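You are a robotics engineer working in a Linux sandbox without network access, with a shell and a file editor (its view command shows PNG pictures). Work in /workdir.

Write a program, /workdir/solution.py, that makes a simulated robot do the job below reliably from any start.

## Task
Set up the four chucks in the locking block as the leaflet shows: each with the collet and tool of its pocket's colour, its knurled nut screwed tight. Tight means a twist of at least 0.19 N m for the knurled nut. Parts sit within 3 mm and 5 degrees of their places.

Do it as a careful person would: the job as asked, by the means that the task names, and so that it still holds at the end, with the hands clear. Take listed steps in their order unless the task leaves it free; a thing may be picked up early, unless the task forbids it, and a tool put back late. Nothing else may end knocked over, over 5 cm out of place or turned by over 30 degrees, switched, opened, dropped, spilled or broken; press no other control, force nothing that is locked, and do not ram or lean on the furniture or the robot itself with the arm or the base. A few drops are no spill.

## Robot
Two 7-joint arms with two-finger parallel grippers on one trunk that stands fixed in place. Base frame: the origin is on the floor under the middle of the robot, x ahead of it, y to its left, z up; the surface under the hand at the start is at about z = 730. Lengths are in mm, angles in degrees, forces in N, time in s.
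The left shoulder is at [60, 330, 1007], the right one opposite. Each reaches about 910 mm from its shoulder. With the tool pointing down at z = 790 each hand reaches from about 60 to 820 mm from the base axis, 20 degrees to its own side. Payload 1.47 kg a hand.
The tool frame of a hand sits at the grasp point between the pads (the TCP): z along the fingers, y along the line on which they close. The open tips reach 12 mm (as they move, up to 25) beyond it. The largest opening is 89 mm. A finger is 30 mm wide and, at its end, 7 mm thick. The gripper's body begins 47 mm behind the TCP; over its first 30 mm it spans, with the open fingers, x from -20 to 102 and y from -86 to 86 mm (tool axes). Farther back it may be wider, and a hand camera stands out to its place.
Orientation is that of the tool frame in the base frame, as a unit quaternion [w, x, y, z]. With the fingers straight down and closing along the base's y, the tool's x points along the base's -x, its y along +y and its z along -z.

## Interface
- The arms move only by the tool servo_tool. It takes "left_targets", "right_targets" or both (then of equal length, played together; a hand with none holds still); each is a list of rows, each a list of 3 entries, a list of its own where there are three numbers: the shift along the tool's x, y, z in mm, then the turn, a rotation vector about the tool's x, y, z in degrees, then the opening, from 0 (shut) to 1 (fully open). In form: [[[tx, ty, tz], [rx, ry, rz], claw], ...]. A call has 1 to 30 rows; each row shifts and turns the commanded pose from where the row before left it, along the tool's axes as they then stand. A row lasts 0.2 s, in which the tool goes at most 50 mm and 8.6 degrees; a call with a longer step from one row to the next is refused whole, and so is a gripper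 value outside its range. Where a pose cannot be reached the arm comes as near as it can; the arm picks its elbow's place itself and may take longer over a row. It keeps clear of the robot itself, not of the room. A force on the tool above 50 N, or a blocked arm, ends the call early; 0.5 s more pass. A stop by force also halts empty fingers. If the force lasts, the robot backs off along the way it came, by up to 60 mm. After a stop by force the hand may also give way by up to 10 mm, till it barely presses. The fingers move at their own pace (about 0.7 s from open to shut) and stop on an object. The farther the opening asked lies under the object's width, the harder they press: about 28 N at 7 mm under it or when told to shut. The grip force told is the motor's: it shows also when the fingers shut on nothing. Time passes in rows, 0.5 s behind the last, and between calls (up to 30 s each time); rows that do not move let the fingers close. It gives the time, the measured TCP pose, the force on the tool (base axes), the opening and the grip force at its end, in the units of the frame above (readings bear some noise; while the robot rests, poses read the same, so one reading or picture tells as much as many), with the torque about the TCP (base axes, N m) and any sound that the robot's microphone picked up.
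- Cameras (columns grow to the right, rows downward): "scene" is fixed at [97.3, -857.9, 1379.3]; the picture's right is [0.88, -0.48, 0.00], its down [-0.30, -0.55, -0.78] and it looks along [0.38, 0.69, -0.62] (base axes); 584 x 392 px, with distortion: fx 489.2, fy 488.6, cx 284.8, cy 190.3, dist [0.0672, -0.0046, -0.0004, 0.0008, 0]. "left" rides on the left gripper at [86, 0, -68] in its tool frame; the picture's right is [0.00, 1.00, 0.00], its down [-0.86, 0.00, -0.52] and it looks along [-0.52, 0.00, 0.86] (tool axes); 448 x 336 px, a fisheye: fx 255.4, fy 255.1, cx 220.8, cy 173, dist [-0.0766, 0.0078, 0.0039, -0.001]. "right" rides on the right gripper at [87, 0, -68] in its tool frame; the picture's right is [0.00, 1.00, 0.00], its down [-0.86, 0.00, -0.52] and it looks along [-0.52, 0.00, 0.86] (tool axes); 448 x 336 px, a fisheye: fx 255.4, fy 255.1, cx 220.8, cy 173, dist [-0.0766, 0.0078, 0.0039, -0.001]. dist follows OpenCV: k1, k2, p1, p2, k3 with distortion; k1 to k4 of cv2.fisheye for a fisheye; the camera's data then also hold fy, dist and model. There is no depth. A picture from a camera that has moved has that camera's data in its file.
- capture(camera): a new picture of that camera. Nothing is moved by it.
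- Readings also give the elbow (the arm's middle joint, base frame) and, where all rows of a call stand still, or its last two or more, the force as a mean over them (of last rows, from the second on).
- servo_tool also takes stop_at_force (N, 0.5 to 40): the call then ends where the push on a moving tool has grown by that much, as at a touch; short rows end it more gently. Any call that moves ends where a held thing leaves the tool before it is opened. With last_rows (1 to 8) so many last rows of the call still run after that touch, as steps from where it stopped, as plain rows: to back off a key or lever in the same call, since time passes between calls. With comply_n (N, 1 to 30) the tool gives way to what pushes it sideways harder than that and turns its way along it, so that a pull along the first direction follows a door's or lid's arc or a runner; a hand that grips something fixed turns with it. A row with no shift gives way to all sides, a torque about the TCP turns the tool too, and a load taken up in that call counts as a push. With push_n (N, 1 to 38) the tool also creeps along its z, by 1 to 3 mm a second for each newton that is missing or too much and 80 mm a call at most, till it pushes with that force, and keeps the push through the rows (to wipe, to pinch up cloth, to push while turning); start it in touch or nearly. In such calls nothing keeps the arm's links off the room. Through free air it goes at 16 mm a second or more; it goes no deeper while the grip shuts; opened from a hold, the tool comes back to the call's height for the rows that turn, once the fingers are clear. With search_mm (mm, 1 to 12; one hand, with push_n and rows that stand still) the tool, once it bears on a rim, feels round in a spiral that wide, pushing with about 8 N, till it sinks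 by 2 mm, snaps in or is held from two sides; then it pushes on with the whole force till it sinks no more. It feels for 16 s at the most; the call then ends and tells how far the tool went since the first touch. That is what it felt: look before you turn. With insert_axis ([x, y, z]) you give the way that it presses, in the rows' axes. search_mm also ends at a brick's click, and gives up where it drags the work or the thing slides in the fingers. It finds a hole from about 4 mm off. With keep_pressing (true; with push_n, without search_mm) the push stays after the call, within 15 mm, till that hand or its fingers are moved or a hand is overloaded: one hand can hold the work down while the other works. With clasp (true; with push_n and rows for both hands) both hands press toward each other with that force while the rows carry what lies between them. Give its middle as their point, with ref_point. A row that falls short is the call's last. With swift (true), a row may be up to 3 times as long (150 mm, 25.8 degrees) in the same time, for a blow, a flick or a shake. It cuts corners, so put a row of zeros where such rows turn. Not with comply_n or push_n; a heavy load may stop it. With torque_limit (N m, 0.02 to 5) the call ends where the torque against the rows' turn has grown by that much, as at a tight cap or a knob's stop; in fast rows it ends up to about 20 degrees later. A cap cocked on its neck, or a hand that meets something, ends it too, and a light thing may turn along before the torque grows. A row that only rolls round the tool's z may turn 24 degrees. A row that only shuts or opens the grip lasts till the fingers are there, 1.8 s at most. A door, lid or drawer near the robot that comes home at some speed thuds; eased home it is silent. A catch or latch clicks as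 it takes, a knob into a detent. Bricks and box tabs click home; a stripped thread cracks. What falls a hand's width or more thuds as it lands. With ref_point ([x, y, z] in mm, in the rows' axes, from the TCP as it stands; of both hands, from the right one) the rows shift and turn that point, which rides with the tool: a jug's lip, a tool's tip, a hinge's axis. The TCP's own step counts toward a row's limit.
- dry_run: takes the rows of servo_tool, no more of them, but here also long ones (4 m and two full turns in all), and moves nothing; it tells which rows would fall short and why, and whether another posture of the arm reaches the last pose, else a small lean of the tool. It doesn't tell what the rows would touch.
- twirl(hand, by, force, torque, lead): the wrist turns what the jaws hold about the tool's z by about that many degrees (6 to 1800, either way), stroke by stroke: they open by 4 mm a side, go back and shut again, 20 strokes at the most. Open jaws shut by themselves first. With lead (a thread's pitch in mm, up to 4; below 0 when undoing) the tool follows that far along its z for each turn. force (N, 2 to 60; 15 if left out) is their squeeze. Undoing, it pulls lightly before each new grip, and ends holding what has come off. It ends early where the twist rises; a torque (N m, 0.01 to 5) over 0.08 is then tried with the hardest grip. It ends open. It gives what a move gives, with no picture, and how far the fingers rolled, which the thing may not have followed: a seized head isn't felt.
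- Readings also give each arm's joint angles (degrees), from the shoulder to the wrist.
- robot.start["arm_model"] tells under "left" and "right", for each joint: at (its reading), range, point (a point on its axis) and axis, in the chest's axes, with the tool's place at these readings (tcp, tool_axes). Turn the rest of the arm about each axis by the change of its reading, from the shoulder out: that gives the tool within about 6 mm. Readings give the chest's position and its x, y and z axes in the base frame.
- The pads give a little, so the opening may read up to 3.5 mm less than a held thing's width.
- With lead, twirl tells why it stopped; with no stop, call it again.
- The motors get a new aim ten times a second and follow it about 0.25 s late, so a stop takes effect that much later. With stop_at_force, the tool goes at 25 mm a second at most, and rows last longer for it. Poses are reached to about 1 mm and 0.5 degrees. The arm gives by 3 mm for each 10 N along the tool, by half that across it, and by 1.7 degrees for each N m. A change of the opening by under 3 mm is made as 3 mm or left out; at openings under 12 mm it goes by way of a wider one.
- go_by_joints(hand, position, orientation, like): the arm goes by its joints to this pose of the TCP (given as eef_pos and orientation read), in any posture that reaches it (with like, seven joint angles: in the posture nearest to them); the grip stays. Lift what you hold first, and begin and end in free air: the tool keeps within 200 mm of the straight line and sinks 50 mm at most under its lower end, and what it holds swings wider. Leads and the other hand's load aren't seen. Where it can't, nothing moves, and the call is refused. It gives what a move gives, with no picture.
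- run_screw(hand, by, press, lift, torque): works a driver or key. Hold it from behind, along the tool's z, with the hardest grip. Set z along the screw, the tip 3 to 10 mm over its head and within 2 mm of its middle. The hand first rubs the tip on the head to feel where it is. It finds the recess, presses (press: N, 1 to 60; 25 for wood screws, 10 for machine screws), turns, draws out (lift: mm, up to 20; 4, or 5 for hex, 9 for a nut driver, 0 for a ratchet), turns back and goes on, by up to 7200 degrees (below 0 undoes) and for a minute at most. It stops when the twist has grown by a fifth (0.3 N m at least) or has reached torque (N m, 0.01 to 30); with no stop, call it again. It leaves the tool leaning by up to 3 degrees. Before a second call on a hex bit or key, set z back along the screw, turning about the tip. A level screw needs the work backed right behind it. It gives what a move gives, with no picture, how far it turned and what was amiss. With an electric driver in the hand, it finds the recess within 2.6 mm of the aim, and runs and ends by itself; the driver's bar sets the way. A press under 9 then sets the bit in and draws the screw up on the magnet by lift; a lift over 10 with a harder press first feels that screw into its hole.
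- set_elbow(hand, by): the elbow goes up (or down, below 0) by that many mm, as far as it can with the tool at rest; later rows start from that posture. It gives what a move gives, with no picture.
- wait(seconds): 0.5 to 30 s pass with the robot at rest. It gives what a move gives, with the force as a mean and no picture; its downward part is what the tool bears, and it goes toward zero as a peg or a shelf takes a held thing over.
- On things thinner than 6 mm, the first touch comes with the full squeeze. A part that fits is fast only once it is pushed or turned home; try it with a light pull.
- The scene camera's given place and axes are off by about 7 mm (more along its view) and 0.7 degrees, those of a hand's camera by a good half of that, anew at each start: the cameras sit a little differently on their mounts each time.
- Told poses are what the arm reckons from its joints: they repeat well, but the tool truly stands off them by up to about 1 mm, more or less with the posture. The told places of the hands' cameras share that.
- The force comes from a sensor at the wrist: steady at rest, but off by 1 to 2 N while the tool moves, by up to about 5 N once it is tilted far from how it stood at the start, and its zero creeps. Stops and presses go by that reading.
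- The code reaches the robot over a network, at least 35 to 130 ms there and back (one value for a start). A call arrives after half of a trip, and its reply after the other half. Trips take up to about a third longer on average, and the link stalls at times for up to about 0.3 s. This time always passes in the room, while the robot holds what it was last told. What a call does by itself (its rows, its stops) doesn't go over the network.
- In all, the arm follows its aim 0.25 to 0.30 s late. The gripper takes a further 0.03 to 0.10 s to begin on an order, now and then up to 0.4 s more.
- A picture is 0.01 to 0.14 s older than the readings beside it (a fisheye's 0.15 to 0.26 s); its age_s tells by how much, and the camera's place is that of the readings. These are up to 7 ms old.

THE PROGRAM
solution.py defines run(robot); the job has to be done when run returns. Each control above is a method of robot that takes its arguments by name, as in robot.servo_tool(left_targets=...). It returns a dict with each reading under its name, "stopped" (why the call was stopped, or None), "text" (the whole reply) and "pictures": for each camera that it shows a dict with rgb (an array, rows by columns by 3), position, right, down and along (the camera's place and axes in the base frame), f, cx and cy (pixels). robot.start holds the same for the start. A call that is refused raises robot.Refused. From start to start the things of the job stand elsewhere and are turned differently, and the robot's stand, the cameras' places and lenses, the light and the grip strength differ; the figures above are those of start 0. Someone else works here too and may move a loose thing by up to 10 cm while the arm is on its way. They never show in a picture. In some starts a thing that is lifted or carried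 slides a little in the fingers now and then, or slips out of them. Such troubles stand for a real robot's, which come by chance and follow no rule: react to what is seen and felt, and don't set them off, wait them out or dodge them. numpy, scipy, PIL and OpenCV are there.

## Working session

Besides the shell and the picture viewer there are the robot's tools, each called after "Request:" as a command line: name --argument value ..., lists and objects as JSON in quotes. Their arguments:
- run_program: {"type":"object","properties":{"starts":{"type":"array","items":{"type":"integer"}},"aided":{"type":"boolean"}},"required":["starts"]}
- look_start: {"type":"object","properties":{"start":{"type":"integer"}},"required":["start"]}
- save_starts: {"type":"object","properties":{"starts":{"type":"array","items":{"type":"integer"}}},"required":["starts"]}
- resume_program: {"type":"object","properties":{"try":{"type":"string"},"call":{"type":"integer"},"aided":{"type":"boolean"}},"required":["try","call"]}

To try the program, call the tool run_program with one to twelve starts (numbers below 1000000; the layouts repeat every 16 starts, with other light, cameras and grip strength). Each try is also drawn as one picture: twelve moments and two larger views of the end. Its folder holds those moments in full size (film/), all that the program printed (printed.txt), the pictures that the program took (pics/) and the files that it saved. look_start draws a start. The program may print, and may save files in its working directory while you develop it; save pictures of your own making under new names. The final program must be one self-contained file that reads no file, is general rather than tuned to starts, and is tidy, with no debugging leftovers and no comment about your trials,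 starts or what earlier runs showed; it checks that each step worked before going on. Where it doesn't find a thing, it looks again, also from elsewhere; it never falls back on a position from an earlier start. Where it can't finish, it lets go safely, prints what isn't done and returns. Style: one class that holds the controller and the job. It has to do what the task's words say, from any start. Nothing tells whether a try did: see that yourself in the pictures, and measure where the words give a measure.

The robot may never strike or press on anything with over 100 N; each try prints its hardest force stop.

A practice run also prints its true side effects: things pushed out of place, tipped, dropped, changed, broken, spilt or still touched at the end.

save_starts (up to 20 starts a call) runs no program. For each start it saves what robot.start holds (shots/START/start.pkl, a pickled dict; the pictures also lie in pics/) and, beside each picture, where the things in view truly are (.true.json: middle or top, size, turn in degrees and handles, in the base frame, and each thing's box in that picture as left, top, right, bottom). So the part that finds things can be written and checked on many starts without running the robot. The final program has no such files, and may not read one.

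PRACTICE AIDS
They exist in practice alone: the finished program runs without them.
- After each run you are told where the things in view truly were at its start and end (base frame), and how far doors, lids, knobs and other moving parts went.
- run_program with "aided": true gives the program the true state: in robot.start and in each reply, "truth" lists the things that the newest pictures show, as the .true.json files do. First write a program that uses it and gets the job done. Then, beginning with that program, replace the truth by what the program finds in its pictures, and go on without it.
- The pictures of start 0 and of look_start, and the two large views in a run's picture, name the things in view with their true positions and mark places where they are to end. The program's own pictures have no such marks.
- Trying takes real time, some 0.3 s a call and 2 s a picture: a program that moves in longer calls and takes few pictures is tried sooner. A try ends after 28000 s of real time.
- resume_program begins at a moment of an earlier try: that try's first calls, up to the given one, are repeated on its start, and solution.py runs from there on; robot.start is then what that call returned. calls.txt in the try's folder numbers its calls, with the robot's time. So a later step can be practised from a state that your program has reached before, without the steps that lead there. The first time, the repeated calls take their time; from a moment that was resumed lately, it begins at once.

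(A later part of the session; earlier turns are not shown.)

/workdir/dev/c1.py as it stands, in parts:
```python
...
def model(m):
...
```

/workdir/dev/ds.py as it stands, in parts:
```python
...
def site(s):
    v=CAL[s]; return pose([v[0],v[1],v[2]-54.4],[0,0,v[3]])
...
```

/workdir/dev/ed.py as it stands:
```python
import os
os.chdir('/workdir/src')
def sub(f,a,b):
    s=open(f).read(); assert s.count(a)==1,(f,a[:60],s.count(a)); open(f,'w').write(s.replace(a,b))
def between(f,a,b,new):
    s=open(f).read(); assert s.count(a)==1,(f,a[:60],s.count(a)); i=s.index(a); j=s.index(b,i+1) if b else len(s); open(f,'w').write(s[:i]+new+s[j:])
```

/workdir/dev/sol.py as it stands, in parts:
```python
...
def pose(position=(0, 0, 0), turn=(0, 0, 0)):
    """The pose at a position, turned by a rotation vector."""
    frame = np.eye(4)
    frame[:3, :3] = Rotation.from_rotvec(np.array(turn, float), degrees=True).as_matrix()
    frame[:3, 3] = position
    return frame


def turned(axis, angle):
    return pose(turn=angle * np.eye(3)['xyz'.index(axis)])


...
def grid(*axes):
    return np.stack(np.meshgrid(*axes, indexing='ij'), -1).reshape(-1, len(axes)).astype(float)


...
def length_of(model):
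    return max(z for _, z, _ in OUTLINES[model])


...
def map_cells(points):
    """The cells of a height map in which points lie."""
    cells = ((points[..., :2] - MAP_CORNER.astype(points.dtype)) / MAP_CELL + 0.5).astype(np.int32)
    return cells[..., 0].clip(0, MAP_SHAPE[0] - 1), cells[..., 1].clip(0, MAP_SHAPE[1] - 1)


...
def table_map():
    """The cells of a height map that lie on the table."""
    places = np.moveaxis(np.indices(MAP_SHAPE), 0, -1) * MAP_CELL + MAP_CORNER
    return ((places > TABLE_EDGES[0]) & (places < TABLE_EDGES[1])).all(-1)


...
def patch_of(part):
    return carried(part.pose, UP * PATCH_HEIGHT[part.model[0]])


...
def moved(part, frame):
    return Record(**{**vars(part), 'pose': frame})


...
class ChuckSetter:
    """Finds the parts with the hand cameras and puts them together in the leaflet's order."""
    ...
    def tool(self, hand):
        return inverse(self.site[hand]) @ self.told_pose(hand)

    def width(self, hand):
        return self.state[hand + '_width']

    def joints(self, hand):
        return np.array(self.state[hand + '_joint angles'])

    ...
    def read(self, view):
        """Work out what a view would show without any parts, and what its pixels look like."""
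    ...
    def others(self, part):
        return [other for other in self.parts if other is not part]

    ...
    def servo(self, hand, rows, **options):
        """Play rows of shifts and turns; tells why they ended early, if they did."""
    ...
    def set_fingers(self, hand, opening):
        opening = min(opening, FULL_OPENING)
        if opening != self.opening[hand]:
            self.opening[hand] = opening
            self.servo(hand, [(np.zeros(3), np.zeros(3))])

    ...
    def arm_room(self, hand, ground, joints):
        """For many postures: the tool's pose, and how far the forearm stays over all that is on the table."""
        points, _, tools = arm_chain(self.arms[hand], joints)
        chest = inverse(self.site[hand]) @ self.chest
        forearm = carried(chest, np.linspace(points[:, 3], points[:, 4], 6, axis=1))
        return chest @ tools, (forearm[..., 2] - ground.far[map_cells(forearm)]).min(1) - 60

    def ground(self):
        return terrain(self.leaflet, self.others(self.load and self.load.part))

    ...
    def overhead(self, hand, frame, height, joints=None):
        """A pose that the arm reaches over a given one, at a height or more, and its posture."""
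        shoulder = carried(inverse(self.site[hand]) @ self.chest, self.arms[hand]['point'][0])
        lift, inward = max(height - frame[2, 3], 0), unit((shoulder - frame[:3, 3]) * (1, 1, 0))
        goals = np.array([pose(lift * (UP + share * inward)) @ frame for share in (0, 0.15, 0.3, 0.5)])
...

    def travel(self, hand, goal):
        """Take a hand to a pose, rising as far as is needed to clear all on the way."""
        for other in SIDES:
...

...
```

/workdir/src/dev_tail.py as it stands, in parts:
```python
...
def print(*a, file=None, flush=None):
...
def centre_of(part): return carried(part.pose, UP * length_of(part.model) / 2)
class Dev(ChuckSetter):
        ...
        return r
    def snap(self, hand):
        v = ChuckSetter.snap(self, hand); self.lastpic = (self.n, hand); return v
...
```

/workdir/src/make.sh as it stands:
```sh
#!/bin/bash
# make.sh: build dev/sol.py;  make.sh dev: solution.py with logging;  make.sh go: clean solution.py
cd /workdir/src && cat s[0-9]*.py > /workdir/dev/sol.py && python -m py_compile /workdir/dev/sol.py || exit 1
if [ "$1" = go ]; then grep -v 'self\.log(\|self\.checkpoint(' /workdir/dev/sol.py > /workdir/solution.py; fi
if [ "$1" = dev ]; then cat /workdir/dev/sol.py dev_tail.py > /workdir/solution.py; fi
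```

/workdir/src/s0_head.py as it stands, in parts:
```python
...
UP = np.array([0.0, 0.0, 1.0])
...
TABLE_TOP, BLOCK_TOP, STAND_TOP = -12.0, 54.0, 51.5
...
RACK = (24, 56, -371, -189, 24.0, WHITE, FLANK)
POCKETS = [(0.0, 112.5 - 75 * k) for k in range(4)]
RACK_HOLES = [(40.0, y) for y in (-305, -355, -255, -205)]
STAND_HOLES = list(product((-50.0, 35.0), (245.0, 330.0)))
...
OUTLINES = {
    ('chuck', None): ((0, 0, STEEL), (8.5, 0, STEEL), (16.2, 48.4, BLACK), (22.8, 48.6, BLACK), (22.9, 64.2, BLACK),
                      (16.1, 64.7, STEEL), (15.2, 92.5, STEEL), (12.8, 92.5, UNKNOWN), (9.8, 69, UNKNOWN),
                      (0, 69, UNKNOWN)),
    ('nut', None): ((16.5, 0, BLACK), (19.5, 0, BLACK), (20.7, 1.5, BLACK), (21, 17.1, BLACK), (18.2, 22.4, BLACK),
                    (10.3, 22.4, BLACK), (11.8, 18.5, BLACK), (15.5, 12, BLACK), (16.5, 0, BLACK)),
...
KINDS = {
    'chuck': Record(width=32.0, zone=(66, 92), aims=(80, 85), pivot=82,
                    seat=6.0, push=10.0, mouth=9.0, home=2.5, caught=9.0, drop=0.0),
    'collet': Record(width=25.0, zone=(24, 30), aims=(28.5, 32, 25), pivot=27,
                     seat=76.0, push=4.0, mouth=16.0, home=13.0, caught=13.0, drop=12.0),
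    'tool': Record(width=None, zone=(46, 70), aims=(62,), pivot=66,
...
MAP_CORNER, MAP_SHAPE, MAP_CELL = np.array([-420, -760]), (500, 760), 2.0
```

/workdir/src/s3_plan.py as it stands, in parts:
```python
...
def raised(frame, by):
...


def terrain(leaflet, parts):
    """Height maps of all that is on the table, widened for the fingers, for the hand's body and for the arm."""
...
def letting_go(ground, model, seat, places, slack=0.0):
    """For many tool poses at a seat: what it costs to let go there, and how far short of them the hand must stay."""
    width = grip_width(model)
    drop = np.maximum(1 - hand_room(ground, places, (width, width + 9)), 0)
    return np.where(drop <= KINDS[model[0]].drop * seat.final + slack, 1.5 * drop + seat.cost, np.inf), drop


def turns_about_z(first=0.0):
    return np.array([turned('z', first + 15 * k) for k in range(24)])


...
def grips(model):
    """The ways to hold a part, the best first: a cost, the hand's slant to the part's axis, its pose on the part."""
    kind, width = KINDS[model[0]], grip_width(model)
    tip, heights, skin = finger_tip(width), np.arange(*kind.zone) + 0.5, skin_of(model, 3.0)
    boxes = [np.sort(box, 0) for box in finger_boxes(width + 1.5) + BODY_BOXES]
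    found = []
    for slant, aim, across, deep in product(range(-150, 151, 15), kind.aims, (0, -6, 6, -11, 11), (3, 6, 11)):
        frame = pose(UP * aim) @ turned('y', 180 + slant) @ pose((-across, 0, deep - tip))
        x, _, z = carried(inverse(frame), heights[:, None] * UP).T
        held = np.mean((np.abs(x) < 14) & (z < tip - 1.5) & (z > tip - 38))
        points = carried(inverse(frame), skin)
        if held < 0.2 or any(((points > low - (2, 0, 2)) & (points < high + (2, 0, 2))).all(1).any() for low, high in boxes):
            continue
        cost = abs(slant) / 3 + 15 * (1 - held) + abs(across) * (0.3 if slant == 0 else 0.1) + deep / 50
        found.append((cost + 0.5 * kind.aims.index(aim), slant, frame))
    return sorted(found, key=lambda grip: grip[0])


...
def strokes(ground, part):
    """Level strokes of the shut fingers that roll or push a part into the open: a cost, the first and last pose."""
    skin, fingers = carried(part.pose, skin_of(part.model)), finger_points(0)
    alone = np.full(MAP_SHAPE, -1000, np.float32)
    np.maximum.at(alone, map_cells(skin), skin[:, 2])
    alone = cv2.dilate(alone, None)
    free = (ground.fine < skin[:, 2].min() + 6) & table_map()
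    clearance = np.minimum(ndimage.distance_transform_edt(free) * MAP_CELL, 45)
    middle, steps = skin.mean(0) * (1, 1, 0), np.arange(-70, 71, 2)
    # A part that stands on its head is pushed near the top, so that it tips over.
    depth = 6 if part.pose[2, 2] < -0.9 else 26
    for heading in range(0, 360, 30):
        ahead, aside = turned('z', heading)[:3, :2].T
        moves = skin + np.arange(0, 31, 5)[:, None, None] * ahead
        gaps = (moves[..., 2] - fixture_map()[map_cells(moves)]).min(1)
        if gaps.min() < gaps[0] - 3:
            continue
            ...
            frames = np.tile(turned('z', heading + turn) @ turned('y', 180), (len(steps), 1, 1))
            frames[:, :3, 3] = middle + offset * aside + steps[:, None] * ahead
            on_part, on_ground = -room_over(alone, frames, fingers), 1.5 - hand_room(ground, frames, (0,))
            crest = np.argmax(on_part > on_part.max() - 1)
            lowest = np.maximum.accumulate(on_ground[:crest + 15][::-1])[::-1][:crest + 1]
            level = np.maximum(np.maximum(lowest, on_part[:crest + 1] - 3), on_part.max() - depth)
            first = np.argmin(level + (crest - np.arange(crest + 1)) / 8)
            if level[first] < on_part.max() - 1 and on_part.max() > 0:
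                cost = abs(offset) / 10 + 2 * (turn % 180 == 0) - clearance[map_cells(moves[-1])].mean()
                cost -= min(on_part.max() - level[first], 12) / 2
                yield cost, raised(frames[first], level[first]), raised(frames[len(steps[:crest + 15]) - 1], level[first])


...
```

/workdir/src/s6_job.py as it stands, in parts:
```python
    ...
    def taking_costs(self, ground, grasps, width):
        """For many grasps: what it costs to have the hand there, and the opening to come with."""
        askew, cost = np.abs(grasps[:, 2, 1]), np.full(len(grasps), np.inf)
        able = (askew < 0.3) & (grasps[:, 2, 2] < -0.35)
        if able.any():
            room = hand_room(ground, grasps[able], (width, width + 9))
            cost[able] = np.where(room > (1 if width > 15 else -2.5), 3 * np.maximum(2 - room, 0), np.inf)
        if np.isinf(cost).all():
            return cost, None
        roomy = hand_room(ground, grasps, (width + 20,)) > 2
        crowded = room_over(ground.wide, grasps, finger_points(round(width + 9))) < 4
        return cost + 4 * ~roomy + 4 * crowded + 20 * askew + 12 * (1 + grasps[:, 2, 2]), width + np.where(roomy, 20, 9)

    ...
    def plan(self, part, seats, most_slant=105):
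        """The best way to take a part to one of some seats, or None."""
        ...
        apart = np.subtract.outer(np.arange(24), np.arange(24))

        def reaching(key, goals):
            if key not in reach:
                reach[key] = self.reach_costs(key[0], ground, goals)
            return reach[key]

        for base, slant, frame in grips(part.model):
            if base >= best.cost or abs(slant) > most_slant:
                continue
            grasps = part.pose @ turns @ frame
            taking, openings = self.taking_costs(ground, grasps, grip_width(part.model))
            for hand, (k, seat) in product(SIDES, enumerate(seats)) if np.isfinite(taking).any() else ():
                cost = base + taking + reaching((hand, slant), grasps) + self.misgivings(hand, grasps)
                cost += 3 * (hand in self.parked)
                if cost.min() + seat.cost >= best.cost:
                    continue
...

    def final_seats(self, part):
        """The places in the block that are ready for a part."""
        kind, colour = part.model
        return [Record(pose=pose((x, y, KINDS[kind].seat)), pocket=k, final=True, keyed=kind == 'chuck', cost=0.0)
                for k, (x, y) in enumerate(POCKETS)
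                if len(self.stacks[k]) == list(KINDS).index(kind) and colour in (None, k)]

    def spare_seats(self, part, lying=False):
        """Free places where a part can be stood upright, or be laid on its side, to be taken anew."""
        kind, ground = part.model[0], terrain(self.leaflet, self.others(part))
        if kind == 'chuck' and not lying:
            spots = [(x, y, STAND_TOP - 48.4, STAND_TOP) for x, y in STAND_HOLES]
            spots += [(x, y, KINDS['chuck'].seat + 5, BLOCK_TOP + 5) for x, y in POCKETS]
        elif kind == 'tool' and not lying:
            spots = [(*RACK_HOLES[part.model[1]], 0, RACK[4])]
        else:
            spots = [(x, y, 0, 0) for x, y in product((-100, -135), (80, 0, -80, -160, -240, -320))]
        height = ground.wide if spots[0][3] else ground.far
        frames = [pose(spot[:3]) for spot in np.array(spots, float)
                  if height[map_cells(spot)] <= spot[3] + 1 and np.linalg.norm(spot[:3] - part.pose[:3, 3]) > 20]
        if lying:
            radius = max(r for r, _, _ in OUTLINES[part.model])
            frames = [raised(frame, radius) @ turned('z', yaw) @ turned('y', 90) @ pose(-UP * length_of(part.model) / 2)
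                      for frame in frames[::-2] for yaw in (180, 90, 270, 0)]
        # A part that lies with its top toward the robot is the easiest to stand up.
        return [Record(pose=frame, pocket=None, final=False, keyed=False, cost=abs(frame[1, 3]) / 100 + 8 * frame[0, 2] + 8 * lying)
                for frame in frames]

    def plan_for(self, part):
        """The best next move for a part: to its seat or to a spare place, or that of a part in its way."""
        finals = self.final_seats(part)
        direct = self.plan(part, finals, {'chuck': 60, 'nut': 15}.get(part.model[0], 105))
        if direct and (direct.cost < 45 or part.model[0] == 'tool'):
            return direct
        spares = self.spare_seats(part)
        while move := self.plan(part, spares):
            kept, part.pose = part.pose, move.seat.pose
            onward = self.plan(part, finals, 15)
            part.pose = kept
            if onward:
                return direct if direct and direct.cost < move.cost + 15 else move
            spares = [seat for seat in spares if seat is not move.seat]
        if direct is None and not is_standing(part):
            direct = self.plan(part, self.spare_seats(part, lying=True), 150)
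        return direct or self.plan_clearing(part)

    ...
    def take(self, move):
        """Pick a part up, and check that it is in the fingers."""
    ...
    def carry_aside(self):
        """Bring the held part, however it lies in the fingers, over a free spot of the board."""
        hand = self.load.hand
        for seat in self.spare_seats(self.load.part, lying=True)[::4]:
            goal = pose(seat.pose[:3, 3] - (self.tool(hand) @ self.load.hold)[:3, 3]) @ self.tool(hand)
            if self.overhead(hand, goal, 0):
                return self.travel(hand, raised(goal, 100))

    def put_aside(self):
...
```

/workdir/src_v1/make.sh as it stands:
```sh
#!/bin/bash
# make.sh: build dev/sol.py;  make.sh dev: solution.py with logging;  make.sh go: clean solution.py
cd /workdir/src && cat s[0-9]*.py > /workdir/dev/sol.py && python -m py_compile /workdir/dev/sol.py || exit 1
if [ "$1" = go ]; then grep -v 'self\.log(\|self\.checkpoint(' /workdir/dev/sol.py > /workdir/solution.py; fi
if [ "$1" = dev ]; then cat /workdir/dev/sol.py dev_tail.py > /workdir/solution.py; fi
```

```bash
cd /workdir/dev; cat > p.py <<'E'
from ed import *
sub('s3_plan.py',"product(range(-150, 151, 15), kind.aims","product(range(-165, 181, 15), kind.aims")
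sub('s3_plan.py',"""                cost = abs(offset) / 10 + 2 * (turn % 180 == 0) - clearance[map_cells(moves[-1])].mean()
                cost -= min(on_part.max() - level[first], 12) / 2
""","""                cost = abs(offset) / 5 + 2 * (turn % 180 == 0) - clearance[map_cells(moves[-1])].mean()
                cost -= min(on_part.max() - level[first], 12) / 2 + (on_part.max() - skin[:, 2].max()) / 2
""")
sub('s3_plan.py',"drop <= KINDS[model[0]].drop * seat.final + slack","drop <= seat.drop + slack")
sub('s6_job.py',"""            cost[able] = np.where(room > (1 if width > 15 else -2.5), 3 * np.maximum(2 - room, 0), np.inf)
""","""            # Thin things are pinched with the fingertips right down on what they lie on.
            least = np.where((width < 15) & (grasps[able, 2, 2] < -0.98), -2.5, 1)
            cost[able] = np.where(room > least, 3 * np.maximum(2 - room, 0), np.inf)
""")
between('s6_job.py',"    def final_seats(self, part):","    def plan_for(",'''    def final_seats(self, part):
        """The places in the block that are ready for a part."""
        kind, colour = part.model
        return [Record(pose=pose((x, y, KINDS[kind].seat)), pocket=k, final=True, keyed=kind == 'chuck',
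                       drop=KINDS[kind].drop, cost=0.0)
                for k, (x, y) in enumerate(POCKETS)
                if len(self.stacks[k]) == list(KINDS).index(kind) and colour in (None, k)]

    def free_spots(self, part):
        """Open places on the board, apart from where a part is."""
        height = terrain(self.leaflet, self.others(part)).far
        return [spot for spot in grid((-100, -135), (80, 0, -80, -160, -240, -320), [0])
                if height[map_cells(spot)] < 1 and np.linalg.norm((spot - patch_of(part))[:2]) > 30]

    def standing_seats(self, part):
        """Free places where a part can be stood upright, to be taken anew."""
        kind, height = part.model[0], terrain(self.leaflet, self.others(part)).wide
        holes = {'chuck': [(x, y, STAND_TOP - 48.4, STAND_TOP) for x, y in STAND_HOLES]
                 + [(x, y, KINDS['chuck'].seat + 5, BLOCK_TOP + 5) for x, y in POCKETS],
                 'tool': [(*RACK_HOLES[part.model[1] or 0], 0, RACK[4])]}
        if kind not in holes:
            return [spare_seat(pose(spot)) for spot in self.free_spots(part)]
        return [spare_seat(pose(hole[:3])) for hole in np.array(holes[kind], float)
                if height[map_cells(hole)] <= hole[3] + 1 and np.linalg.norm(hole[:3] - part.pose[:3, 3]) > 20]

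    def lying_seats(self, part):
        """Open places where a part can be laid on its side; with its top toward the robot it is easiest to take."""
        radius, middle = max(r for r, _, _ in OUTLINES[part.model]), UP * length_of(part.model) / 2
        return [spare_seat(pose(spot + radius * UP, yaw * UP) @ turned('y', 90) @ pose(-middle), 4.0, cost)
                for spot in self.free_spots(part)[::-2] for yaw, cost in ((180, 0), (90, 8), (270, 8), (0, 16))]

    def inverted_seats(self, part):
        """Open places for a short part that stands on its head and has no room to be turned over where it is."""
        if part.pose[2, 2] > -0.7 or part.model[0] not in ('nut', 'collet') or patch_of(part)[0] < -90:
            return []
        return [spare_seat(pose(spot + length_of(part.model) * UP) @ turned('y', 180)) for spot in self.free_spots(part)]

''')
s=open('s6_job.py').read()
s=s.replace("self.spare_seats(part, lying=True), 150)","self.lying_seats(part), 150) or self.plan(part, self.inverted_seats(part), 180)")
s=s.replace("""        for seat in self.spare_seats(self.load.part, lying=True)[::4]:
            goal = pose(seat.pose[:3, 3] - (self.tool(hand) @ self.load.hold)[:3, 3]) @ self.tool(hand)
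            if self.overhead(hand, goal, 0):
                return self.travel(hand, raised(goal, 100))
""","""        for spot in self.free_spots(self.load.part):
            goal = pose(spot + 120 * UP - (self.tool(hand) @ self.load.hold)[:3, 3]) @ self.tool(hand)
            if self.overhead(hand, raised(goal, -100), -np.inf):
                return self.travel(hand, goal)
""")
s=s.replace("spare_seats(","standing_seats(")
s=s.replace("""            if base >= best.cost or abs(slant) > most_slant:""","""            if base >= best.cost or abs(slant) > most_slant or not seats:""")
open('s6_job.py','w').write(s)
sub('s3_plan.py',"def turns_about_z(",'''def spare_seat(frame, drop=0.0, cost=0.0):
    return Record(pose=frame, pocket=None, final=False, keyed=False, drop=drop, cost=cost + abs(frame[1, 3]) / 100)


def turns_about_z(''')
sub('dev_tail.py',"    def snap(self, hand):","""    slipped = (); rnd = None
    def sweep(self, hand, ground, goal, joints):
        f = '/workdir/dev/slip.txt'
        if self.load and _os.path.exists(f) and not getattr(self.load, 'drawn', False):
            self.load.drawn = True; P = eval(open(f).read()); kind = self.load.part.model[0]
            if self.rnd is None: self.rnd = np.random.default_rng(int(self.site['left'][1, 3] * 1000) % 9973 + P.get('seed', 0))
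            if self.slipped.count(kind) < P.get('most', 2) and self.rnd.random() < P.get(kind, 0):
                self.slipped += (kind,); q = self.joints(hand); q = q + (joints - q) * min(self.rnd.uniform(0.1, 1.1), 1)
                ChuckSetter.sweep(self, hand, ground, self.arm_room(hand, ground, q[None])[0][0], q)
                print('SLIP', kind, centre_of(moved(self.load.part, self.tool(hand) @ self.load.hold)), file=_LOG)
                self.opening[hand] = self.width(hand) + 14
                self.servo(hand, [(self.rnd.normal(size=3) * (12, 12, 0), self.rnd.normal(size=3) * 2)] * 2); self.set_fingers(hand, 0.0)
                raise RuntimeError('simulated slip')
        ChuckSetter.sweep(self, hand, ground, goal, joints)
    def snap(self, hand):""")
E
python p.py; ../src/make.sh; export OMP_NUM_THREADS=1; python n1.py a > o0.txt & python n1.py b > o1.txt; wait; cat o0.txt o1.txt
```

```text
inv ('nut', None) (-100, 20, 10) r c55 s-120 hz60 ->[-135 -320 21 ] [-1 0 0 ] (5s) | r c30 s-30 hz60 ->[-135 0 11 ] [0 0 1 ] (12s) | r c2 s0 hz0 ->[  0 -38 104 ] [0 0 1 ] (1s)
side+x ('nut', None) (-100, 20, 10) r c37 s-75 hz15 ->[-135 0 21 ] [-1 0 0 ] (18s) | r c28 s60 hz30 ->[-100 0 11 ] [0 0 1 ] (15s) | r c3 s0 hz0 ->[  0 -38 104 ] [0 0 1 ] (1s)
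side y ('nut', None) (-100, 20, 10) r c32 s60 hz30 ->[-135 0 11 ] [0 0 1 ] (11s) | r c2 s0 hz0 ->[  0 -38 104 ] [0 0 1 ] (1s)
inv ('nut', None) (90, -60, 10) r c59 s-165 hz15 ->[-135 0 11 ] [ 0 0 -1 ] (10s) | r c56 s-120 hz60 ->[-135 -320 21 ] [-1 0 0 ] (4s) | r c30 s-30 hz60 ->[-135 0 11 ] [0 0 1 ] (11s) | r c2 s0 hz0 ->[  0 -38 104 ] [0 0 1 ] (1s)
side+x ('nut', None) (90, -60, 10) r c44 s105 hz15 ->[-135 0 21 ] [-1 0 0 ] (12s) | r c28 s60 hz30 ->[-100 0 11 ] [0 0 1 ] (15s) | r c3 s0 hz0 ->[  0 -38 104 ] [0 0 1 ] (1s)
side y ('nut', None) (90, -60, 10) l c44 s60 hz30 ->[-100 0 11 ] [0 0 1 ] (6s) | r c3 s0 hz0 ->[  0 -38 104 ] [0 0 1 ] (1s)
inv ('nut', None) (-63, 0, 10) r c66 s-120 hz60 ->[-135 -320 21 ] [-1 0 0 ] (3s) | r c30 s-30 hz60 ->[-135 0 11 ] [0 0 1 ] (12s) | r c2 s0 hz0 ->[  0 -38 104 ] [0 0 1 ] (1s)
side+x ('nut', None) (-63, 0, 10) r c42 s-90 hz0 ->[-100 -160 21 ] [-1 0 0 ] (8s) | r c29 s60 hz30 ->[-100 0 11 ] [0 0 1 ] (15s) | r c3 s0 hz0 ->[  0 -38 104 ] [0 0 1 ] (1s)
side y ('nut', None) (-63, 0, 10) NUDGE (-43, array([-68., -32.,  33 ]), array([-26.,  15.,   0 ])) (1s)
inv ('collet', 1) (-100, 20, 10) NUDGE (-60, array([-89.,  39.,  53 ]), array([-16., -28.,   0 ])) (7s)
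lie y ('collet', 1) (-100, 20, 10) r c31 s75 hz6 ->[ 0 38 93 ] [0 0 1 ] (5s)
lie y ('tool', 0) (-100, 20, 10) l c54 s-90 hz0 ->[  0 112 122 ] [0 0 1 ] (1s)
inv ('collet', 1) (90, -60, 10) r c63 s-165 hz15 ->[-135 0 17 ] [ 0 0 -1 ] (8s) | NUDGE (-60, array([-125.,   17.,   53 ]), array([-15., -26.,   0 ])) (7s)
lie y ('collet', 1) (90, -60, 10) l c36 s45 hz36 ->[-100 0 17 ] [0 0 1 ] (12s) | l c5 s0 hz0 ->[ 0 38 93 ] [0 0 1 ] (2s)
lie y ('tool', 0) (90, -60, 10) NUDGE (-55, array([  75., -115.,   26 ]), array([ 0., 30.,  0 ])) (2s)
inv ('collet', 1) (-63, 0, 10) r c70 s-120 hz60 ->[-135 0 17 ] [ 0 0 -1 ] (6s) | NUDGE (-60, array([-125.,   17.,   53 ]), array([-15., -26.,   0 ])) (6s)
lie y ('collet', 1) (-63, 0, 10) NUDGE (-46, array([-64., -38.,  41 ]), array([-23.,  40.,   0 ])) (2s)
lie y ('tool', 0) (-63, 0, 10) NUDGE (-29, array([-63.,  57.,  26 ]), array([ -0., -30.,   0 ])) (1s)
lie x ('tool', 0) (-110, 0, 0) r c58 s-90 hz0 ->[  0 112 122 ] [0 0 1 ] (1s)
lie -x ('tool', 0) (-110, 0, 0) r c57 s-90 hz0 ->[  0 112 122 ] [0 0 1 ] (1s)
wall ('tool', 3) (-47, 0, 0) NUDGE (-10, array([-62.,  45.,  31 ]), array([ -0., -32.,   0 ])) (1s)
wall ('collet', 1) (-53, 0, 0) r c46 s75 hz16 ->[ 0 38 93 ] [0 0 1 ] (16s)
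inv ('chuck', None) (-100, 0, 0) NUDGE (-60, array([-90.,  17., 111 ]), array([-15., -26.,   0 ])) (1s)
```

```bash
cd /workdir/dev; cat > p.py <<'E'
from ed import *
sub('s3_plan.py',"""    free = (ground.fine < skin[:, 2].min() + 6) & table_map()
    clearance = np.minimum(ndimage.distance_transform_edt(free) * MAP_CELL, 45)
""","""    clearance = sum(np.minimum(ndimage.distance_transform_edt(free) * MAP_CELL, enough) for free, enough in (
        ((ground.fine < skin[:, 2].min() + 6) & table_map(), 45), (ground.fine < skin[:, 2].min() + 70, 90)))
""")
E
python p.py; ../src/make.sh dev; echo "dict(chuck=0.4,collet=0.5,tool=0.5,nut=0.5,most=2)" > slip.txt
```

```text
(no output)
```

Request:
run_program --starts '[4,5,6,9]' --aided true

```text
start 4: the program ran to its end; ended at 2307 s after 1353 calls; force stops 1, the hardest at 50 N; side effects: chuck nut was dropped, not set down; chuck was dropped, not set down; chuck nut was dropped, not set down; chuck was dropped, not set down; collet red was dropped, not set down; collet green was dropped, not set down; picture: runs/022_start4/film.png
truly, at the start (base frame, mm): collet chuck middle [591.0, 85.0, 788.0], turned 148.0 degrees; red collet middle [377.0, 228.0, 759.0], turned 158.0 degrees; twist drill middle [529.0, -275.0, 788.0], turned -90.0 degrees; collet chuck middle [518.0, 429.0, 788.0], turned 146.0 degrees; yellow collet middle [404.0, 418.0, 759.0], turned -153.0 degrees; reamer middle [529.0, -325.0, 789.0], turned -90.0 degrees; collet chuck middle [587.0, 186.0, 788.0], turned 154.0 degrees; green collet middle [350.0, 73.0, 759.0], turned -87.0 degrees; edge finder middle [529.0, -225.0, 781.0], turned -90.0 degrees; collet chuck middle [664.0, 417.0, 752.0], turned 92.0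 degrees; blue collet middle [302.0, 324.0, 759.0], turned -13.0 degrees; spot drill middle [529.0, -175.0, 783.0], turned -90.0 degrees; knurled nut middle [368.0, -100.0, 753.0], turned -112.0 degrees; knurled nut middle [439.0, -173.0, 753.0], turned -105.0 degrees; knurled nut middle [340.0, -11.0, 753.0], turned -29.0 degrees; knurled nut middle [595.0, -345.0, 753.0], turned 150.0 degrees
truly, at the end (base frame, mm): collet chuck middle [490.0, -8.0, 794.0], turned 92.0 degrees; red collet middle [490.0, 141.0, 835.0], turned 152.0 degrees; twist drill middle [490.0, 141.0, 864.0], turned -60.0 degrees; collet chuck middle [490.0, 67.0, 794.0], turned 92.0 degrees; reamer middle [490.0, 66.0, 865.0], turned 94.0 degrees; collet chuck middle [490.0, -84.0, 794.0], turned 91.0 degrees; green collet middle [489.0, -8.0, 835.0], turned -63.0 degrees; edge finder middle [489.0, -8.0, 857.0], turned -76.0 degrees; collet chuck middle [489.0, 142.0, 794.0], turned -88.0 degrees; blue collet middle [490.0, -84.0, 835.0], turned -45.0 degrees; spot drill middle [490.0, -84.0, 859.0], turned -76.0 degrees; knurled nut middle [489.0, 142.0, 841.0], turned 151.0 degrees; knurled nut middle [490.0, 67.0, 841.0], turned -120.0 degrees; knurled nut middle [490.0, -8.0, 841.0], turned 62.0 degrees; knurled nut middle [490.0, -84.0, 841.0], turned 179.0 degrees
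   #88 heard thud
Trouble: simulated slip
Trouble: simulated slip
   #135 STOP go_by_joints: stopped (left hand): the force on the tool passed its limit at 50 N (the readings are from after the stop); the commanded pose is now the measured one
Trouble: a move ended early: stopped (left hand): the force on the tool passed its limit at 50 N (the readings are from after the stop); the commanded pose is now the measured one
   #313 STOP servo_tool: stopped in row 9 (left hand): the arm was blocked (forearm on something outside); the commanded pose is now the measured one
Trouble: a move ended early: stopped in row 9 (left hand): the arm was blocked (forearm on something outside); the commanded pose is now the measured one
Trouble: the hand cannot place the chuck as it holds it
   #316 STOP servo_tool: stopped in row 5 (left hand): the arm was blocked (hand on something outside); the commanded pose is now the measured one
Trouble: a move ended early: stopped in row 5 (left hand): the arm was blocked (hand on something outside); the commanded pose is now the measured one
   #317 STOP servo_tool: stopped in row 6 (left hand): the arm was blocked (hand on something outside); the commanded pose is now the measured one
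   #318 heard thud
   #398 heard thud
Trouble: simulated slip
   #464 heard thud
Trouble: simulated slip
   #538 STOP servo_tool: stopped in row 2 (left hand): the held thing left the tool; the commanded pose is now the measured one
Trouble: a move ended early: stopped in row 2 (left hand): the held thing left the tool; the commanded pose is now the measured one
   #733 heard thud
Trouble: simulated slip
Trouble: simulated slip
   #1042 heard thud
Trouble: simulated slip
Trouble: simulated slip
   #1306 STOP twirl: the twist at the wrist rose to the torque asked for
   #1319 STOP twirl: the twist at the wrist rose to the torque asked for
   #1333 STOP twirl: the twist at the wrist rose to the torque asked for
   #1348 STOP twirl: the twist at the wrist rose to the torque asked for
All four chucks are set up and their nuts are tight.
real 2008 s

start 5: the program ran to its end; ended at 1718 s after 1020 calls; force stops 0; side effects: none; picture: runs/022_start5/film.png
truly, at the start (base frame, mm): collet chuck middle [456.0, 295.0, 788.0], turned 177.0 degrees; red collet middle [641.0, 273.0, 759.0], turned 119.0 degrees; twist drill middle [679.0, -225.0, 788.0], turned -90.0 degrees; collet chuck middle [753.0, 436.0, 788.0], turned -159.0 degrees; yellow collet middle [450.0, 26.0, 759.0], turned 39.0 degrees; reamer middle [679.0, -275.0, 789.0], turned -90.0 degrees; collet chuck middle [497.0, 103.0, 788.0], turned 74.0 degrees; green collet middle [551.0, 99.0, 759.0], turned 90.0 degrees; edge finder middle [679.0, -175.0, 781.0], turned -90.0 degrees; collet chuck middle [433.0, 474.0, 776.0], turned 143.0 degrees; blue collet middle [751.0, 351.0, 759.0], turned -142.0 degrees; spot drill middle [679.0, -125.0, 783.0], turned -90.0 degrees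; knurled nut middle [530.0, 37.0, 753.0], turned -105.0 degrees; knurled nut middle [746.0, 41.0, 753.0], turned -165.0 degrees; knurled nut middle [751.0, -183.0, 753.0], turned -159.0 degrees; knurled nut middle [595.0, -271.0, 753.0], turned -112.0 degrees
truly, at the end (base frame, mm): collet chuck middle [639.0, -33.0, 794.0], turned 91.0 degrees; twist drill middle [679.0, -225.0, 788.0], turned -90.0 degrees; collet chuck middle [639.0, 117.0, 794.0], turned -91.0 degrees; yellow collet middle [639.0, 117.0, 835.0], turned 37.0 degrees; reamer middle [639.0, 117.0, 865.0], turned -62.0 degrees; collet chuck middle [559.0, 255.0, 762.0], turned -68.0 degrees; green collet middle [640.0, 43.0, 835.0], turned 66.0 degrees; edge finder middle [640.0, 43.0, 857.0], turned -114.0 degrees; collet chuck middle [639.0, 42.0, 794.0], turned 88.0 degrees; blue collet middle [639.0, -32.0, 835.0], turned -175.0 degrees; spot drill middle [639.0, -32.0, 859.0], turned -134.0 degrees; knurled nut middle [639.0, 117.0, 841.0], turned -77.0 degrees; knurled nut middle [746.0, 41.0, 753.0], turned -165.0 degrees; knurled nut middle [639.0, -33.0, 841.0], turned -145.0 degrees; knurled nut middle [639.0, 42.0, 841.0], turned -122.0 degrees
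Trouble: simulated slip
Trouble: no hand can get at the chuck
Trouble: no hand can get at the chuck
Trouble: no hand can get at the chuck
Trouble: no hand can get at the chuck
Trouble: no hand can get at the chuck
Trouble: no hand can get at the chuck
Trouble: no hand can get at the chuck
Trouble: no hand can get at the chuck
Trouble: no hand can get at the chuck
Trouble: no hand can get at the chuck
Trouble: no hand can get at the chuck
Trouble: no hand can get at the chuck
Trouble: no hand can get at the chuck
Trouble: no hand can get at the chuck
Trouble: no hand can get at the chuck
Trouble: no hand can get at the chuck
Trouble: no hand can get at the chuck
Trouble: no hand can get at the chuck
Trouble: no hand can get at the chuck
Trouble: no hand can get at the chuck
   #621 heard thud
Trouble: simulated slip
   #729 heard thud
Trouble: simulated slip
   #813 heard thud
Trouble: simulated slip
   #986 STOP twirl: the twist at the wrist rose to the torque asked for
   #999 STOP twirl: the twist at the wrist rose to the torque asked for
   #1015 STOP twirl: the twist at the wrist rose to the torque asked for
Not done: the red pocket lacks its chuck, collet, tool, nut.
real 1441 s

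start 6: the program ran to its end; ended at 1753 s after 977 calls; force stops 0; side effects: none; picture: runs/022_start6/film.png
truly, at the start (base frame, mm): collet chuck middle [646.0, 268.0, 788.0], turned 161.0 degrees; red collet middle [358.0, 173.0, 759.0], turned -151.0 degrees; twist drill middle [579.0, -425.0, 788.0], turned -90.0 degrees; collet chuck middle [659.0, 175.0, 788.0], turned -117.0 degrees; yellow collet middle [464.0, -9.0, 759.0], turned 57.0 degrees; reamer middle [579.0, -475.0, 789.0], turned -90.0 degrees; collet chuck middle [643.0, -78.0, 788.0], turned -28.0 degrees; green collet middle [417.0, 265.0, 759.0], turned -12.0 degrees; edge finder middle [579.0, -375.0, 781.0], turned -90.0 degrees; collet chuck middle [621.0, 68.0, 788.0], turned -177.0 degrees; blue collet middle [360.0, -118.0, 759.0], turned -179.0 degrees; spot drill middle [579.0, -325.0, 783.0], turned -90.0 degrees; knurled nut middle [414.0, -312.0, 753.0], turned 131.0 degrees; knurled nut middle [677.0, -464.0, 750.0], turned -130.0 degrees; knurled nut middle [342.0, -515.0, 748.0], turned -151.0 degrees; knurled nut middle [522.0, -496.0, 753.0], turned -158.0 degrees
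truly, at the end (base frame, mm): collet chuck middle [539.0, -158.0, 794.0], turned 88.0 degrees; red collet middle [539.0, -8.0, 835.0], turned -140.0 degrees; twist drill middle [442.0, 21.0, 745.0], turned -71.0 degrees; collet chuck middle [539.0, -8.0, 794.0], turned -88.0 degrees; yellow collet middle [539.0, -83.0, 835.0], turned 33.0 degrees; reamer middle [539.0, -83.0, 865.0], turned -62.0 degrees; collet chuck middle [539.0, -233.0, 794.0], turned -92.0 degrees; green collet middle [539.0, -158.0, 835.0], turned -45.0 degrees; edge finder middle [540.0, -158.0, 857.0], turned -78.0 degrees; collet chuck middle [539.0, -83.0, 794.0], turned -89.0 degrees; blue collet middle [539.0, -233.0, 835.0], turned -126.0 degrees; spot drill middle [539.0, -233.0, 859.0], turned -76.0 degrees; knurled nut middle [539.0, -233.0, 841.0], turned 131.0 degrees; knurled nut middle [539.0, -83.0, 841.0], turned -111.0 degrees; knurled nut middle [539.0, -158.0, 841.0], turned -175.0 degrees; knurled nut middle [539.0, -8.0, 841.0], turned 23.0 degrees
Trouble: simulated slip
   #551 heard thud
Trouble: simulated slip
   #669 heard thud
Trouble: simulated slip
   #706 heard thud
Trouble: simulated slip
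   #939 STOP twirl: the twist at the wrist rose to the torque asked for
   #950 STOP twirl: the twist at the wrist rose to the torque asked for
   #960 STOP twirl: the twist at the wrist rose to the torque asked for
   #973 STOP twirl: the twist at the wrist rose to the torque asked for
All four chucks are set up and their nuts are tight.
real 1544 s

start 9: the program ran to its end; ended at 2444 s after 1545 calls; force stops 0; side effects: chuck nut was dropped, not set down; collet blue was dropped, not set down; chuck nut was dropped, not set down; chuck was dropped, not set down; picture: runs/022_start9/film.png
truly, at the start (base frame, mm): collet chuck middle [516.0, 24.0, 788.0], turned -41.0 degrees; red collet middle [458.0, -45.0, 759.0], turned 119.0 degrees; twist drill middle [679.0, -375.0, 788.0], turned -90.0 degrees; collet chuck middle [759.0, 260.0, 788.0], turned -45.0 degrees; yellow collet middle [691.0, 345.0, 747.0], turned -152.0 degrees; reamer middle [679.0, -425.0, 789.0], turned -90.0 degrees; collet chuck middle [549.0, 319.0, 788.0], turned -117.0 degrees; green collet middle [434.0, 151.0, 747.0], turned -25.0 degrees; edge finder middle [679.0, -325.0, 781.0], turned -90.0 degrees; collet chuck middle [719.0, 47.0, 788.0], turned -94.0 degrees; blue collet middle [528.0, 184.0, 759.0], turned -50.0 degrees; spot drill middle [679.0, -275.0, 783.0], turned -90.0 degrees; knurled nut middle [543.0, -107.0, 753.0], turned 143.0 degrees; knurled nut middle [506.0, -412.0, 753.0], turned -150.0 degrees; knurled nut middle [596.0, -478.0, 750.0], turned -25.0 degrees; knurled nut middle [454.0, -243.0, 753.0], turned 150.0 degrees
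truly, at the end (base frame, mm): collet chuck middle [639.0, -33.0, 794.0], turned -92.0 degrees; red collet middle [639.0, 42.0, 835.0], turned 98.0 degrees; twist drill middle [639.0, 42.0, 864.0], turned -65.0 degrees; collet chuck middle [789.0, 38.0, 753.0], turned 59.0 degrees; yellow collet middle [640.0, -33.0, 835.0], turned 171.0 degrees; reamer middle [640.0, -33.0, 865.0], turned -78.0 degrees; collet chuck middle [639.0, 42.0, 794.0], turned -89.0 degrees; green collet middle [434.0, 151.0, 747.0], turned -25.0 degrees; edge finder middle [679.0, -325.0, 781.0], turned -89.0 degrees; collet chuck middle [639.0, -183.0, 794.0], turned -90.0 degrees; blue collet middle [640.0, -183.0, 835.0], turned -29.0 degrees; spot drill middle [1016.0, -323.0, 736.0], turned -5.0 degrees; knurled nut middle [495.0, -79.0, 753.0], turned 43.0 degrees; knurled nut middle [639.0, -33.0, 841.0], turned -138.0 degrees; knurled nut middle [596.0, -478.0, 750.0], turned -25.0 degrees; knurled nut middle [639.0, 42.0, 841.0], turned 178.0 degrees
   #95 heard thud
Trouble: simulated slip
   #135 STOP servo_tool: stopped in row 3 (left hand): the held thing left the tool; the commanded pose is now the measured one
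Trouble: a move ended early: stopped in row 3 (left hand): the held thing left the tool; the commanded pose is now the measured one
Trouble: simulated slip
Trouble: no hand can get at the chuck
Trouble: no hand can get at the chuck
Trouble: no hand can get at the chuck
Trouble: no hand can get at the chuck
Trouble: no hand can get at the chuck
Trouble: no hand can get at the chuck
Trouble: no hand can get at the chuck
Trouble: no hand can get at the chuck
Trouble: no hand can get at the chuck
Trouble: no hand can get at the chuck
Trouble: no hand can get at the chuck
Trouble: no hand can get at the chuck
Trouble: no hand can get at the chuck
Trouble: no hand can get at the chuck
Trouble: no hand can get at the chuck
Trouble: no hand can get at the chuck
Trouble: no hand can get at the chuck
Trouble: simulated slip
   #734 STOP servo_tool: stopped in row 3 (left hand): the held thing left the tool; the commanded pose is now the measured one
Trouble: a move ended early: stopped in row 3 (left hand): the held thing left the tool; the commanded pose is now the measured one
   #847 heard thud
Trouble: simulated slip
   #1230 heard thud
Trouble: simulated slip
   #1458 heard thud
Trouble: simulated slip
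   #1524 STOP twirl: the twist at the wrist rose to the torque asked for
   #1540 STOP twirl: the twist at the wrist rose to the torque asked for
Not done: the green pocket lacks its chuck, collet, tool, nut.
Not done: the blue pocket lacks its tool, nut.
real 1990 s
```

```bash
cd /workdir; python dev/odd.py 022_start4 | grep -v "^#[0-9]* t[0-9]* found.*err \[-\?[01]\." | cut -c1-190 | head -120
```

```text
===== 022_start4
SLIP chuck [-0.3 -112.8 171. ]
 #88 heard thud
Trouble: simulated slip
#130 t240 hold chuck: mv [0.8 0. 0.2] rot [0. -0. -0.2] err [-0.5 -0.9 -0. ] tilt 0.3/0 spin 0.8 0.55 0.36
SLIP chuck [66.3 247.5 132.1]
Trouble: simulated slip
 #135 STOP go_by_joints: stopped (left hand): the force on the tool passed its limit at 50 N (the readings are from after the stop); the commanded pose is now the measured one
Trouble: a move ended early: stopped (left hand): the force on the tool passed its limit at 50 N (the readings are from after the stop); the commanded pose is now the measured
#283 t449 plan chuck: at [175.4 387.2 10.2] tilt 80 left cost 40 slant 75 open 52 -> [0. 112.5 11. ] False
#295 t473 hold chuck: mv [-0.1 0.3 -0.3] rot [-0.3 0. 0.3] err [-16.9 -2.9 20.3] tilt 79.8/25 spin -36.6 0.29 0.12
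#301 t483 hold chuck: mv [0.2 -0.1 0.7] rot [-8.1 -0. 2.2] err [17.5 12. -10.6] tilt 0.1/54 spin -12.3 0.27 0.08
#310 t500 down chuck: (0, 0, 0) True 4.7
#312 t501 hold chuck: mv [21.6 -0.2 -34.2] rot [-0.6 -89.7 -0.2] err [46.6 39.7 24.1] tilt 90.4/66 spin -67.8 0.55 0.17
 #313 STOP servo_tool: stopped in row 9 (left hand): the arm was blocked (forearm on something outside); the commanded pose is now the measured one
Trouble: a move ended early: stopped in row 9 (left hand): the arm was blocked (forearm on something outside); the commanded pose is now the measured one
Trouble: the hand cannot place the chuck as it holds it
 #316 STOP servo_tool: stopped in row 5 (left hand): the arm was blocked (hand on something outside); the commanded pose is now the measured one
Trouble: a move ended early: stopped in row 5 (left hand): the arm was blocked (hand on something outside); the commanded pose is now the measured one
 #317 STOP servo_tool: stopped in row 6 (left hand): the arm was blocked (hand on something outside); the commanded pose is now the measured one
 #318 heard thud
#345 t558 plan chuck: at [-60.4 -132.9 21.6] tilt 73 right cost 36 slant -15 open 52 -> [0. 112.5 6. ] True
#359 t582 hold chuck: mv [-11.8 -0.3 0.2] rot [-0.6 -23.9 -7.1] err [0.1 -0.4 0.1] tilt 50.1/50 spin 24.2 0.50 0.09
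#364 t589 shift chuck: [-0.1 -1.7 0. ]
#395 t630 hold red collet: mv [0.5 0.1 0.6] rot [-0.1 0.8 -0.1] err [-1. -0.8 -0. ] tilt 0.9/0 0.62 0.33
SLIP collet [-96.7 188.2 144.3]
 #398 heard thud
Trouble: simulated slip
#435 t688 shift blue collet: [1.1 -1. 0. ]
SLIP collet [-94.3 14.7 150.5]
 #464 heard thud
Trouble: simulated slip
#525 t806 plan green collet: at [-121.3 3.4 11. ] tilt 83 left cost 33 slant 60 open 45 -> [-135. -240. 0.] False
 #538 STOP servo_tool: stopped in row 2 (left hand): the held thing left the tool; the commanded pose is now the measured one
Trouble: a move ended early: stopped in row 2 (left hand): the held thing left the tool; the commanded pose is now the measured one
#563 t870 plan nut: at [-149. -41. 11.5] tilt 0 left cost 5 slant 0 open 62 -> [-100. 80. 0.] False
#581 t900 hold nut: mv [0.2 0. 13.5] rot [0.1 -0.2 0. ] err [-1. -0.2 0.5] tilt 0.2/0 0.63 0.07
#606 t929 plan green collet: at [-124.7 -16.4 11.6] tilt 83 left cost 31 slant 75 open 45 -> [0. -37.5 76. ] True
#634 t969 check green collet: mv [3.9 0.3 -0.9] rot [0. -0.5 0.1] err [-0.9 0.3 4. ] tilt 0.5/0 0.58 118 159
#660 t1002 shift green collet: [1.1 -1.3 0. ]
#698 t1056 shift red collet: [0.3 -1.5 0. ]
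SLIP tool [57. -293.2 166.5]
 #733 heard thud
Trouble: simulated slip
#769 t1142 shift blue tool: [0.6 -1.4 0. ]
#801 t1187 shift red tool: [0.7 -1.7 0. ]
SLIP tool [24.2 -109.4 175. ]
Trouble: simulated slip
#865 t1269 nudge yellow tool: right -134.1 [171.4 -306.5 13.9] [189.4 -337.7 13.9] [-0.5 0.9 0. ]
#888 t1310 found yellow tool: [188. -346. -2.] err [-3.4 1.7 6. ] tilt 93.4/90 0.51 227 440
#888 t1310 plan green tool: at [89.5 -109.6 5.2] tilt 88 right cost 57 slant 90 open 30 -> [0. -37.5 76. ] True
#901 t1330 hold green tool: mv [-0.3 -0.1 -0.4] rot [-0. 0.8 -0.5] err [0.8 -1.2 0.5] tilt 89.0/90 0.72 0.26
#916 t1354 check green tool: mv [0. 0. 0.] rot [0. 0. 0.] err [0.6 -0.9 -0.3] tilt 0.0/0 0.00 0.00 0.00
#942 t1389 plan yellow tool: at [192.1 -348.7 -8.3] tilt 87 right cost 59 slant -90 open 17 -> [0. 37.5 76. ] True
#997 t1468 shift nut: [1.1 0.7 0. ]
#1005 t1479 down nut: (0, 0, 0) True 5.3
#1015 t1489 down nut: (-1.5, 0, 0) True 0.1
#1019 t1494 check nut: mv [-0.2 1. -2.1] rot [0.2 0. 0. ] err [1. 0.9 2.1] tilt 0.2/0 0.43 674 1118
SLIP nut [-82.7 -101.1 204.6]
 #1042 heard thud
Trouble: simulated slip
SLIP nut [-3.1 -67.7 199.4]
Trouble: simulated slip
#1109 t1622 plan nut: at [-3. -73.3 75.2] tilt 89 left cost 54 slant 90 open 51 -> [-123.8 -0. 21. ] False
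#1203 t1759 shift nut: [0.7 -1.8 0. ]
#1228 t1796 plan nut: at [-134.3 19.8 21.7] tilt 90 left cost 33 slant 45 open 62 -> [-100. -80. 0.] False
#1239 t1826 hold nut: mv [0.8 0.1 0.6] rot [0. 0.8 0.1] err [1.6 0.6 0.9] tilt 89.2/90 0.75 0.39
#1242 t1831 refused left [54.8, -2.3, -0.4, 155.7, -37.0, 5.1, -28.9] [50.8, 7.0, -0.4, 155.6, 3.2, -27.0, -1.2]
#1247 t1843 shift nut: [1.5 -1. 0. ]
#1283 t1892 shift nut: [0.5 -1.2 0. ]
#1309 t2007 check nut: mv [-0.2 -0.4 -1.6] rot [-0. 0.7 -0. ] err [1.5 -0.8 1.6] tilt 0.7/0 0.54 652 1176
All four chucks are set up and their nuts are tight.
real 2008 s
```

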